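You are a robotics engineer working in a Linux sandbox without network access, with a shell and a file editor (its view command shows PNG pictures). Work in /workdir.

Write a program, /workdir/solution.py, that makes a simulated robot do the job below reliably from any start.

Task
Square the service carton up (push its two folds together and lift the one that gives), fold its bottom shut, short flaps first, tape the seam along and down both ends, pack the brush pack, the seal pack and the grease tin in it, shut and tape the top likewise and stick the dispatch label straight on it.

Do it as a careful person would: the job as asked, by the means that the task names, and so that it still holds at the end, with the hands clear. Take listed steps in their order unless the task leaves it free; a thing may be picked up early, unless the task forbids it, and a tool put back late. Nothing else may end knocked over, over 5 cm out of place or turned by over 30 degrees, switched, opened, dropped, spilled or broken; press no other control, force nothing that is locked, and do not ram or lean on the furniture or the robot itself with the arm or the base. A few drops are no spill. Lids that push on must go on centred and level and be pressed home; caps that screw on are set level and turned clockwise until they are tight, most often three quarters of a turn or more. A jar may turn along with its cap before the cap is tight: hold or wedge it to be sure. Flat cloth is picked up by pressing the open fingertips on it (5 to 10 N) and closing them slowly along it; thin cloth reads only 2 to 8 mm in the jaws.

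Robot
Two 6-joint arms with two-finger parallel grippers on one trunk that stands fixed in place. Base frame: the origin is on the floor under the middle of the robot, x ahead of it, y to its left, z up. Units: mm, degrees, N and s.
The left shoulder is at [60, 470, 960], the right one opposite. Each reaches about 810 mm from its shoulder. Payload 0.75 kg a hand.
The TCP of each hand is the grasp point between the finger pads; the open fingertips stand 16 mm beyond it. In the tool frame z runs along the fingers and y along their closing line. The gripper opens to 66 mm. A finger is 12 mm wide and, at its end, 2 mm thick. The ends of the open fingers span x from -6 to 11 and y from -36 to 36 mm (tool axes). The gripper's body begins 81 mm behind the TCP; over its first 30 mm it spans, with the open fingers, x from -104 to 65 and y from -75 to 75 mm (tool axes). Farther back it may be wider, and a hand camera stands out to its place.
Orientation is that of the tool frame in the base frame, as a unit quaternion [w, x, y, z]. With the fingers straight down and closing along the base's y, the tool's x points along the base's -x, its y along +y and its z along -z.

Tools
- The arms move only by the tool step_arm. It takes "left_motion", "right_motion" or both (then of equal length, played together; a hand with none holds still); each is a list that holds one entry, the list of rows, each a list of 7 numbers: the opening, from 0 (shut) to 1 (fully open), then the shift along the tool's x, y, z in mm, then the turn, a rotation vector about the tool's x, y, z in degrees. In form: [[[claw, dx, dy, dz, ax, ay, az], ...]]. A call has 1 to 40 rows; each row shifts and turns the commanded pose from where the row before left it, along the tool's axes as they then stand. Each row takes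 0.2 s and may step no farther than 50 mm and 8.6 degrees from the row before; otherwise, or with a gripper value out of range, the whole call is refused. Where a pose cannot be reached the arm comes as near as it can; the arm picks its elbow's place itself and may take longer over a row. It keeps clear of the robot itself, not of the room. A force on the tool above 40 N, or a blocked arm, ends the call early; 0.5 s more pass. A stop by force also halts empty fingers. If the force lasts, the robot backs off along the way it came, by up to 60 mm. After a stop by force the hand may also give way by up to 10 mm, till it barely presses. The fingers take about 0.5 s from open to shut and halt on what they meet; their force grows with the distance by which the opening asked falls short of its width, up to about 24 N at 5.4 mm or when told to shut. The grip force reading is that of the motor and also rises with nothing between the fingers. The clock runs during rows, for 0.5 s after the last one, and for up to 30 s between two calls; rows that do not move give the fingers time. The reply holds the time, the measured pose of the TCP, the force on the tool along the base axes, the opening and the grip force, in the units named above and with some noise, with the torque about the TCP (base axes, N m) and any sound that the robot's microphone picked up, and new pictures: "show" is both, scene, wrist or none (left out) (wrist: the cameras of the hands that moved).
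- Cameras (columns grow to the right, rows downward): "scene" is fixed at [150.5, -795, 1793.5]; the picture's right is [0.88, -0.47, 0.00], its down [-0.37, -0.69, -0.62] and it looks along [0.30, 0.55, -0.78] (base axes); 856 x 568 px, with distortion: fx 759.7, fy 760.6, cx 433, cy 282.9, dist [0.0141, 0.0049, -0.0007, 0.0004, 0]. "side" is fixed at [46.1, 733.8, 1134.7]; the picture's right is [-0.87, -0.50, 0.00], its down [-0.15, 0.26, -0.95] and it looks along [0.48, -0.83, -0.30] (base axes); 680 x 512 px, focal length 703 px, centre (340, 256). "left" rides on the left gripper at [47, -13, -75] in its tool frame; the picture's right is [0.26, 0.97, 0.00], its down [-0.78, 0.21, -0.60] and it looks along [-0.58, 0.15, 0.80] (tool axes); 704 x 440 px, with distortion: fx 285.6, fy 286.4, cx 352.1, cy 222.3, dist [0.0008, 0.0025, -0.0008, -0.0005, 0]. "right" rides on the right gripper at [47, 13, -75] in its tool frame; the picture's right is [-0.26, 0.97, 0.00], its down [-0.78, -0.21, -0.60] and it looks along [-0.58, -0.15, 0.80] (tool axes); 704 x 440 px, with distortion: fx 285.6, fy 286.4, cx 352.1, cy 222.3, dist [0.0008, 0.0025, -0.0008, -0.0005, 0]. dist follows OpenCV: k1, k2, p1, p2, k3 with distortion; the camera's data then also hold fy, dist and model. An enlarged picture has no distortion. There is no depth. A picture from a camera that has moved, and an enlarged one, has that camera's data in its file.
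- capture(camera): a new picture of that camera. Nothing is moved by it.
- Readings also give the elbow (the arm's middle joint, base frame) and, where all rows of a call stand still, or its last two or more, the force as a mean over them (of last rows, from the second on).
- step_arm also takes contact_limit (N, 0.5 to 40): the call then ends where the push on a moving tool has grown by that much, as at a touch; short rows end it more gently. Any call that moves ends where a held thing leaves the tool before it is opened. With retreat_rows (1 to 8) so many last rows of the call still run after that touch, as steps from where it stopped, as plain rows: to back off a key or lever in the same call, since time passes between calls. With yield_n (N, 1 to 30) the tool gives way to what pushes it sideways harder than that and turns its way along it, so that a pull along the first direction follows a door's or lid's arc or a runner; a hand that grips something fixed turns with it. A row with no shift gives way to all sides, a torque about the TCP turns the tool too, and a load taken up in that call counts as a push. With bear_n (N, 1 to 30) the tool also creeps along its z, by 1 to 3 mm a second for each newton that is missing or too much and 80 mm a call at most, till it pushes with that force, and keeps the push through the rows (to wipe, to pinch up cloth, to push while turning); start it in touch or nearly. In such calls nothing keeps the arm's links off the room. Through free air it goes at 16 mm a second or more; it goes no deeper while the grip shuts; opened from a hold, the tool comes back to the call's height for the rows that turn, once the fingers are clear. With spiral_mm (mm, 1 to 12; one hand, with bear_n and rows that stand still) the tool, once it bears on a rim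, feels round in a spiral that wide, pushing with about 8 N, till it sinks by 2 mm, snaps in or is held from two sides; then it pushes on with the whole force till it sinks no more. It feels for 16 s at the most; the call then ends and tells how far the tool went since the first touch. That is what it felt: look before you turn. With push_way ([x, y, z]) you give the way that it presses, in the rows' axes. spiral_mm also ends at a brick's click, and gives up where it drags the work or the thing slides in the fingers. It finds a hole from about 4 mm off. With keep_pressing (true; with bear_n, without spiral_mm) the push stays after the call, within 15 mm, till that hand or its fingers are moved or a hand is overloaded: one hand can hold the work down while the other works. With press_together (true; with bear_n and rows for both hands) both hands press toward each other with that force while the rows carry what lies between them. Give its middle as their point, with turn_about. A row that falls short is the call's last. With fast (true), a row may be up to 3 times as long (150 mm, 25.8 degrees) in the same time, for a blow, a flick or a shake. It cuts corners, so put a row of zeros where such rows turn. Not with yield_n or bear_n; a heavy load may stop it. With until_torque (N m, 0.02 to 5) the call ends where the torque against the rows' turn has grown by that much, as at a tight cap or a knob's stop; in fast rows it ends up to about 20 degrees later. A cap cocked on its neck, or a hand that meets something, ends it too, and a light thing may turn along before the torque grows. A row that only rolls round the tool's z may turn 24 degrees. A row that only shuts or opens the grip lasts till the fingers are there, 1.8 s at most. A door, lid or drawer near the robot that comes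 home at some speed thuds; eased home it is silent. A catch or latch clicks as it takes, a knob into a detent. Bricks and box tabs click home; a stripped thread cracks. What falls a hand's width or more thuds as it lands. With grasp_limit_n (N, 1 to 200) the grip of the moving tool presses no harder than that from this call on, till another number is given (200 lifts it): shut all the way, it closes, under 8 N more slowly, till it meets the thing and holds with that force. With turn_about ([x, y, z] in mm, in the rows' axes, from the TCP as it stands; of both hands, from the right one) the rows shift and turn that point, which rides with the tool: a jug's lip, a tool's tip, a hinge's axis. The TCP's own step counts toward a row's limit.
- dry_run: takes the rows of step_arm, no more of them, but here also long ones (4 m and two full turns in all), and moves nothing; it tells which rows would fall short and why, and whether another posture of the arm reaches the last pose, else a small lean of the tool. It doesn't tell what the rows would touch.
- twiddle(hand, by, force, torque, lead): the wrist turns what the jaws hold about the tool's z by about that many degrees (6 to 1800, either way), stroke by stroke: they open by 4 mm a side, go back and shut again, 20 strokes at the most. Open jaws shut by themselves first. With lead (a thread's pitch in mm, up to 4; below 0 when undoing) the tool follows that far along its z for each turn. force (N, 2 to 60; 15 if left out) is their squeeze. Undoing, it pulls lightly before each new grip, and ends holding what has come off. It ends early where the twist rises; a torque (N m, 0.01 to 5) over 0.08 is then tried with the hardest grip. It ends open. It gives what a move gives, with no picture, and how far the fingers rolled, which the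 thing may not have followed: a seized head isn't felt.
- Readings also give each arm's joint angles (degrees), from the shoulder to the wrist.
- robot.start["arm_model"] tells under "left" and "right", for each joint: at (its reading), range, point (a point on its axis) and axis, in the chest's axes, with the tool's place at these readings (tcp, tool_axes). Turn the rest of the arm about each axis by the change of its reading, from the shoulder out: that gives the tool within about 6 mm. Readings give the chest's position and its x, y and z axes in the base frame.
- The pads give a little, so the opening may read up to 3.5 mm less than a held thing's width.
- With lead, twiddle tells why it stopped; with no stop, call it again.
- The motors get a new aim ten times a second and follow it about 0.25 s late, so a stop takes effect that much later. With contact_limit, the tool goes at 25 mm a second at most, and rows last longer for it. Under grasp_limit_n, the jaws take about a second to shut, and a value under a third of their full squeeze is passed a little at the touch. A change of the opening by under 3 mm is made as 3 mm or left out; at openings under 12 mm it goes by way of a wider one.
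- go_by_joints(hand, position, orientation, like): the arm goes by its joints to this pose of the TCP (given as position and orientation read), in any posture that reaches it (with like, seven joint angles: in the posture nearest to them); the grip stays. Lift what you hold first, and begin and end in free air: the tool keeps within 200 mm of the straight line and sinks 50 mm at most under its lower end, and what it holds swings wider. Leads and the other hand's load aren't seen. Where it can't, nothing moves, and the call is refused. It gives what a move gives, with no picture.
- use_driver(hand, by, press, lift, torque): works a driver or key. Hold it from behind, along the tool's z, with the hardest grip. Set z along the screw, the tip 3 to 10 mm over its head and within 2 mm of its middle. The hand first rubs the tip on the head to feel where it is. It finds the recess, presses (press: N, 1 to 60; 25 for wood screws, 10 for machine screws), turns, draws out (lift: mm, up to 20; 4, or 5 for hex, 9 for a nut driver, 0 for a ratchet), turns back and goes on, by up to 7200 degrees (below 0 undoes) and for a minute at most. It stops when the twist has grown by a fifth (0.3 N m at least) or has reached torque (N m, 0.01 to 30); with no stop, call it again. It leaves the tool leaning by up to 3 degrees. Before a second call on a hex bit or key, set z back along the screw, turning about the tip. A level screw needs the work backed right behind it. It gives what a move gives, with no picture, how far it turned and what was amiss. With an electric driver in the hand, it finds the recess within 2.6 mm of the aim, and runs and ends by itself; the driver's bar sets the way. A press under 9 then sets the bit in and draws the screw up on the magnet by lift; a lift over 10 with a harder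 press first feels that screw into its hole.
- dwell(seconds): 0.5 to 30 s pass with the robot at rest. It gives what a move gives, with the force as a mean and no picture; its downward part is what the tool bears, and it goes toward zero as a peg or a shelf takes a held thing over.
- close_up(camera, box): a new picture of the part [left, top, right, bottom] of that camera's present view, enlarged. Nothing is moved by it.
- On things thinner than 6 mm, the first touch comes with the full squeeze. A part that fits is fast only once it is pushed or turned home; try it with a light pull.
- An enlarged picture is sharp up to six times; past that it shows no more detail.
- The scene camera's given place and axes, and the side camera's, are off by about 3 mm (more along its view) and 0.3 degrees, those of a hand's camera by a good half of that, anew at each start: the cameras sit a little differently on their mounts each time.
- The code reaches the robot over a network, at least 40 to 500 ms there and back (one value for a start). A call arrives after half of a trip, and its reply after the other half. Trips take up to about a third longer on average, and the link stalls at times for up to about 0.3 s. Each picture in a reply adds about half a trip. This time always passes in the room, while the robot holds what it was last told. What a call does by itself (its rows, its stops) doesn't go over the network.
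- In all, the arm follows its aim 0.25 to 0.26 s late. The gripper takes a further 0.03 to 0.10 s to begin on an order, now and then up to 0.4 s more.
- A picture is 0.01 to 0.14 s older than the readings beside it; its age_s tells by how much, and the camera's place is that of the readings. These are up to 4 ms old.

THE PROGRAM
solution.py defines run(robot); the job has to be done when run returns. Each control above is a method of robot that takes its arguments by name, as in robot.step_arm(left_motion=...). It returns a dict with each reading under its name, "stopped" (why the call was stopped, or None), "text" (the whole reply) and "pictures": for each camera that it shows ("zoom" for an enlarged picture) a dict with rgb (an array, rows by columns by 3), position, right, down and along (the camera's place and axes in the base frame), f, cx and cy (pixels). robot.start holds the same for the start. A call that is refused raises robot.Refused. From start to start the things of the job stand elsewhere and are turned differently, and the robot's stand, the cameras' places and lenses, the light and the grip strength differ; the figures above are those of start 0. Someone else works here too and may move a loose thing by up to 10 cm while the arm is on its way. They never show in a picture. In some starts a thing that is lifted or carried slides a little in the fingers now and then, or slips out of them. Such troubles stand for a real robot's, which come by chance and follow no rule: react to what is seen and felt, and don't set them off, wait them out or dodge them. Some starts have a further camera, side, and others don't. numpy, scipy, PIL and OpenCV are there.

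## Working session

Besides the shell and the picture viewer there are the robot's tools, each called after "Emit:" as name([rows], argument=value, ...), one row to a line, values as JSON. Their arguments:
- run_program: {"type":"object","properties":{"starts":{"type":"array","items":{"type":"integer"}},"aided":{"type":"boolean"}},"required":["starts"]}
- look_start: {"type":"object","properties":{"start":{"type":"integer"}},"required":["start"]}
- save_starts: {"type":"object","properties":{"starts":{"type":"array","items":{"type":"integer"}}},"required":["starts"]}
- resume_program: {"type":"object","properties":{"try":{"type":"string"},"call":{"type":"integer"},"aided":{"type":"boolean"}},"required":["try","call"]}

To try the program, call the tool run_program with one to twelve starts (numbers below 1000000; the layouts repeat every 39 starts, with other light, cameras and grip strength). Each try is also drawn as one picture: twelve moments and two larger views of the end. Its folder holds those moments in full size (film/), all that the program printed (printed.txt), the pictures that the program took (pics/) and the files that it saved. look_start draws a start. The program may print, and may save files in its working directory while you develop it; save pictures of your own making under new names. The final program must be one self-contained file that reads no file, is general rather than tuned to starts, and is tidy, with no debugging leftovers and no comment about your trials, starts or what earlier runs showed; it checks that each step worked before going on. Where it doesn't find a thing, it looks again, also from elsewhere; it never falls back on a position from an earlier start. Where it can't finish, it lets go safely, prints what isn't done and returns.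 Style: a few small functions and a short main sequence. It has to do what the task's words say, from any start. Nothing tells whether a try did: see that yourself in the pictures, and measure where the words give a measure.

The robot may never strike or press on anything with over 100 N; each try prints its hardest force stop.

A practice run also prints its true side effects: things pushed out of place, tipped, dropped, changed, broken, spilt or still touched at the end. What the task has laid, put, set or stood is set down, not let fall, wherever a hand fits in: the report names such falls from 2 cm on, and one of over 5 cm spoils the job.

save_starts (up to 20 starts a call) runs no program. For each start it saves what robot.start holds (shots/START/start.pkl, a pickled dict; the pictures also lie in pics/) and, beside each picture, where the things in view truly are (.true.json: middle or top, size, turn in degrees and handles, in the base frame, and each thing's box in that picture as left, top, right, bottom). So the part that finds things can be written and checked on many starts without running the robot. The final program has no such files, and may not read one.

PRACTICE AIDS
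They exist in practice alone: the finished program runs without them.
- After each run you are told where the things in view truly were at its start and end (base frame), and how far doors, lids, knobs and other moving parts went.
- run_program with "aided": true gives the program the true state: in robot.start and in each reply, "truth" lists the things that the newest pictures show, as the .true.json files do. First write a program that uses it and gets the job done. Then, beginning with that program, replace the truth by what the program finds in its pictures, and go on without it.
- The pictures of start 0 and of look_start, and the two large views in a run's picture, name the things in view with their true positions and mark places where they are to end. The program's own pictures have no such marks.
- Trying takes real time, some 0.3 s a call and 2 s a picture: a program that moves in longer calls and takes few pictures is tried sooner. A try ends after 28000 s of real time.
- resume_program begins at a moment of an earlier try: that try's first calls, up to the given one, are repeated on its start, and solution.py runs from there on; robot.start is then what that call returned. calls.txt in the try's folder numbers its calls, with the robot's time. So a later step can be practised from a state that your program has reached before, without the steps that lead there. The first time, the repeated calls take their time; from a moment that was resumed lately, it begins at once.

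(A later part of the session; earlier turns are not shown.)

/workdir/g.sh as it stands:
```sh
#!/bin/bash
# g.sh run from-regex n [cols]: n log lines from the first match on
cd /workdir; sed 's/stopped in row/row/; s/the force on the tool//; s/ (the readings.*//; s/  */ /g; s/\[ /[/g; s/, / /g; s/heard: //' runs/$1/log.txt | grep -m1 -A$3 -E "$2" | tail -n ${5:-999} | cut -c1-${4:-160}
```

```bash
cd /workdir; ./g.sh 092_start17 '=== longs2' 75 175 | grep -v 'take_gun\|set_down\|turn:\|cut:' | cut -c1-175 | head -42
```

```text
=== longs2 done call=693 t=2180
 > site_score -11 
 > site_score 15 
 > choose_site [375. -145. 169.] score 15 
 > site_score 15 
#695 carry:1482 L[388 -87 1046] e[5 1 -7] F[7 -10 0] w66.1 c[345 -55 792] y15 t90 W90 B.,90,90,90 T86,41,-4,-50
#697 carry:1482 L[287 -22 1059] e[-1 4 9] F[4 -8 0] w66.1 c[345 -55 792] y15 t90 W90 B90,.,90,90 T86,41,-4,-50
#698 carry:1482 L[283 -31 866] e[-4 -4 3] F[-3 5 4] w66.1 c[345 -55 792] y15 t90 W90 B90,90,90,90 T86,41,-4,-50
#699 carry:1482 L[291 -26 862] e[4 1 0] F[2 -3 3] w66.1 
#700 carry:1482 R[544 -349 1073] e[-2 -1 -13] F[0 2 4] w66.1 c[345 -55 792] y15 t90 W90 B90,90,90,90 T86,41,-4,.
#702 carry:1482 R[348 -259 1044] e[0 -1 -6] F[1 1 1] w66.1 c[345 -55 792] y15 t90 W90 B90,90,90,90 T86,41,-4,-50
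#703 carry:1482 R[350 -257 865] e[2 1 2] F[-4 -2 6] w66.1 c[352 -40 793] y12 t90 W90 B90,90,90,90 T86,41,-4,-86
#704 both:1478 L[292 -53 840] e[-2 -2 8] F[-1 2 2] w66.1 R[347 -242 829] e[5 -8 -3] F[-1 -4 2] w66.1 STOP row 11 (left hand): passed its limit at 40 N (the reading c[352 -57 7
 ! a move was stopped: row 11 (left hand): passed its limit at 40 N
#706 let_go:1679 R[349 -255 838] e[0 -1 -1] F[6 -2 -5] w65.7 c[352 -57 793] y14 t90 W90 B90,90,90,90 T86,41,-4,-137
#707 let_go:1680 R[350 -254 1050] e[1 1 0] F[-1 -1 -5] w66.1 c[352 -57 792] y14 t90 W90 B90,90,90,90 T86,41,-4,.
#709 let_go:1679 L[289 -41 843] e[0 1 -6] F[3 -7 -8] w66.1 
#710 let_go:1680 L[288 -36 1051] e[-1 4 1] F[-1 0 -5] w66.1 c[352 -57 792] y14 t90 W90 B90,.,90,90 T86,41,-4,-96
 > search [370. -129. 195. 90. 84. 83. 81. 46.] share 0.76 true [370.5 -131.5 194. ] c[352 -57 792] y14 t90 W90 B90,.,90,90 T86,41,-4,-96 
 > site_score -11 
 > site_score 15 
 > choose_site [375. -145. 169.] score 15 
 > site_score 15 
#726 carry:1482 L[294 -28 865] e[2 -1 3] F[-3 5 4] w66.1 c[352 -57 792] y14 t90 W90 B90,90,90,90 T86,41,-4,.
#729 carry:1482 R[353 -261 1044] e[0 -3 -6] F[0 1 3] w66.1 c[352 -57 792] y14 t90 W90 B90,90,90,90 T86,41,-4,-96
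#730 carry:1482 R[354 -253 862] e[1 4 0] F[-5 -1 4] w66.1 
#731 both:1478 L[289 -53 832] e[-8 -2 0] F[-9 22 6] w66.1 R[350 -238 833] e[4 -4 0] F[7 -18 0] w65.7 c[351 -56 793] y14 t90 W90 B90,90,90,90 T85,41,-4,-170
#732 both:1478 L[336 -40 856] e[-8 3 -6] F[-6 28 4] w66.1 R[312 -234 860] e[4 -5 -3] F[2 -23 -11] w65.7 c[390 -72 815] y-12 t89 W90 B90,90,90,90 T85,41,-4,-170
#733 both:1478 L[339 -39 832] e[-5 3 0] F[-8 34 9] w66.1 R[313 -233 833] e[5 -5 1] F[-8 -29 6] w65.7 c[393 -72 792] y-12 t90 W90 B90,90,90,90 T85,41,-4,-170
#734 both:1478 L[345 -16 856] e[-4 2 -6] F[6 -6 -6] w66.1 R[304 -255 864] e[1 -2 2] F[4 1 -8] w66.1 c[397 -68 792] y-14 t90 W90 B90,90,90,90 T85,41,-4,-103
 > search [379. -142. 166. 90. 83. 74. 75. 33.] share 0.74 true [378.5 -142.5 166. ] c[397 -68 792] y-14 t90 W90 B90,.,90,90 T85,41,-4,-103 
#748 press_longs:1341 R[452 -161 1049] e[1 -1 -1] F[-10 -8 -6] w66.1 c[397 -68 792] y-14 t90 W90 B90,90,90,. T85,41,-4,-103
#749 press_longs:1341 R[449 -158 923] e[-1 2 0] F[1 1 2] w66.1 c[397 -68 792] y-14 t90 W90 B.,90,90,90 T85,41,-4,-103
#750 press_longs:1342 R[448 -166 847] e[-2 -6 -17] F[2 3 6] w39.5 c[407 -76 792] y-16 t90 W90 B90,90,90,90 T85,107,-4,-103
#752 press_longs:1344 L[336 -129 1052] e[1 0 1] F[-4 9 -2] w66.1 c[407 -76 792] y-16 t90 W90 B90,90,90,90 T85,109,-4,-103
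#753 press_longs:1344 L[333 -129 880] e[-2 0 0] F[1 -4 4] w65.7 c[407 -76 792] y-16 t90 W90 B.,90,90,90 T85,110,-9,-103
#754 press_longs:1345 L[335 -126 870] e[1 3 5] F[-4 0 33] w66.1 c[407 -76 792] y-16 t90 W90 B90,90,90,90 T85,110,-12,.
#755 press_longs:1346 R[454 -163 970] e[3 -3 -4] F[-1 1 -4] w39.1 c[407 -76 792] y-16 t90 W90 B90,.,90,90 T85,65,-13,-103
 > Bench.locate tape gun [450.6 -499.5 14.2] true [446. -502. 13.] (11s)
 > Kind.find tape gun [456. -499.4 15. ] true [446. -502. 13.] 
#774 far_end:1408 R[469 -328 1068] e[0 -1 -1] F[-7 0 -6] w21.7 gun-1 roller[-88 -155 41] t89 
#775 far_end:1409 R[566 -174 1020] e[1 2 3] F[7 2 -3] w21.7 gun-2 roller[-137 18 -6] t89 c[407 -76 792] y-16 t90 W90 B90,.,90,90 T85,65,-15,-103
```

```bash
cd /workdir; grep -E '> search|> site_sc|> choose|===|STOP|  !' runs/092_start19/log.txt | sed 's/  */ /g; s/\[ /[/g; s/stopped in row/row/; s/the force on the tool//' | grep -v 'as was asked' | tail -20 | cut -c1-150
```

```text
 > search [391. -174. 167. 87. -1. -8. 74. -0.] share 0.79 true [391.5 -173.5 167. ] c[413, -100, 866] y167 t90 W87 B79,1,-2,-2 T.,1,1,1 
 > search [375. -163. 169. 87. 77. -3. 75. -4.] share 0.82 true [376. -165.5 170. ] c[393, -91, 866] y170 t90 W87 B79,82,-1,-3 T1,1,.,1 
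=== shorts done call=188 t=604
 > search [374. -158. 171. 87. 83. 53. 82. -6.] share 0.82 true [375.5 -161. 170. ] c[392, -86, 866] y170 t90 W87 B89,85,53,-4 T.,1,1,1 
 > search [372. -159. 171. 88. 88. 50. 91. 50.] share 0.76 true [372.5 -160.5 170. ] c[388, -85, 866] y170 t90 W88 B88,89,52,53 T.,1,2,0 
=== longs done call=226 t=742
 > site_score 11 
#261 take_gun:1378 R[413 -650 963] e[0 -1 -87] F[0 0 1] w0.0 STOP row 9 (right hand): the held thing left the tool; the commanded pose is now the c[38
 ! a move was stopped: row 9 (right hand): the held thing left the tool; the commanded pose is now the measured one; trying again
 > search [369. -158. 171. 89. 89. 82. 89. 82.] share 0.73 true [372. -159. 170.] c[388, -84, 866] y170 t90 W88 B88,88,53,53 T.,1,2,0 
 > site_score 9 
#320 along:1427 R[330 -148 1094] e[20 -13 -8] F[-1 -2 -3] w34.2 gun34 roller[-126 -50 -8] t69 STOP row 10 (right hand): the arm was blocked; the comma
 ! a move was stopped: row 10 (right hand): the arm was blocked; the commanded pose is now the measured one; trying again
 > search [304. -130. 169. 89. 93. 87. 84. 87.] share 0.82 true [300. -130.5 170. ] c[314, -55, 866] y170 t90 W89 B90,90,90,90 T1,.,1,1 
 > site_score -33 
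 > site_score 22 
 > choose_site [360. -175. 169.] score 22 
 > site_score 22 
 > search [358. -175. 170. 88. 92. 87. 81. 87.] share 0.83 true [357.5 -177. 169. ] c[374, -102, 866] y169 t90 W89 B90,90,90,90 T.,1,0,1 
#408 along:1427 R[336 -171 1092] e[37 -19 -9] F[1 -3 -4] w37.1 gun30 roller[-121 -50 -10] t86 STOP row 9 (right hand): the arm was blocked; the comman
```

```bash
cd /workdir && ls && wc -l src/*.py && cp -r src bak_0300
```

```text
__pycache__
bak
bak_0135
cfg.txt
d.sh
dev
g.sh
l.sh
ls_true.py
m.sh
mk.sh
pics
r.sh
runs
s.sh
shots
solution.py
src
start0
  135 src/a_kin.py
   88 src/b_cam.py
   81 src/c_fit.py
  243 src/d_rig.py
  127 src/e_things.py
  110 src/f_survey.py
   93 src/g_carton.py
   71 src/h_site.py
  108 src/i_packs.py
  207 src/j_square.py
   95 src/k_close.py
  110 src/k_tape.py
   55 src/l_turn.py
   74 src/m_fill.py
   69 src/n_label.py
   49 src/y_main.py
   11 src/z_run.py
 1726 total
```

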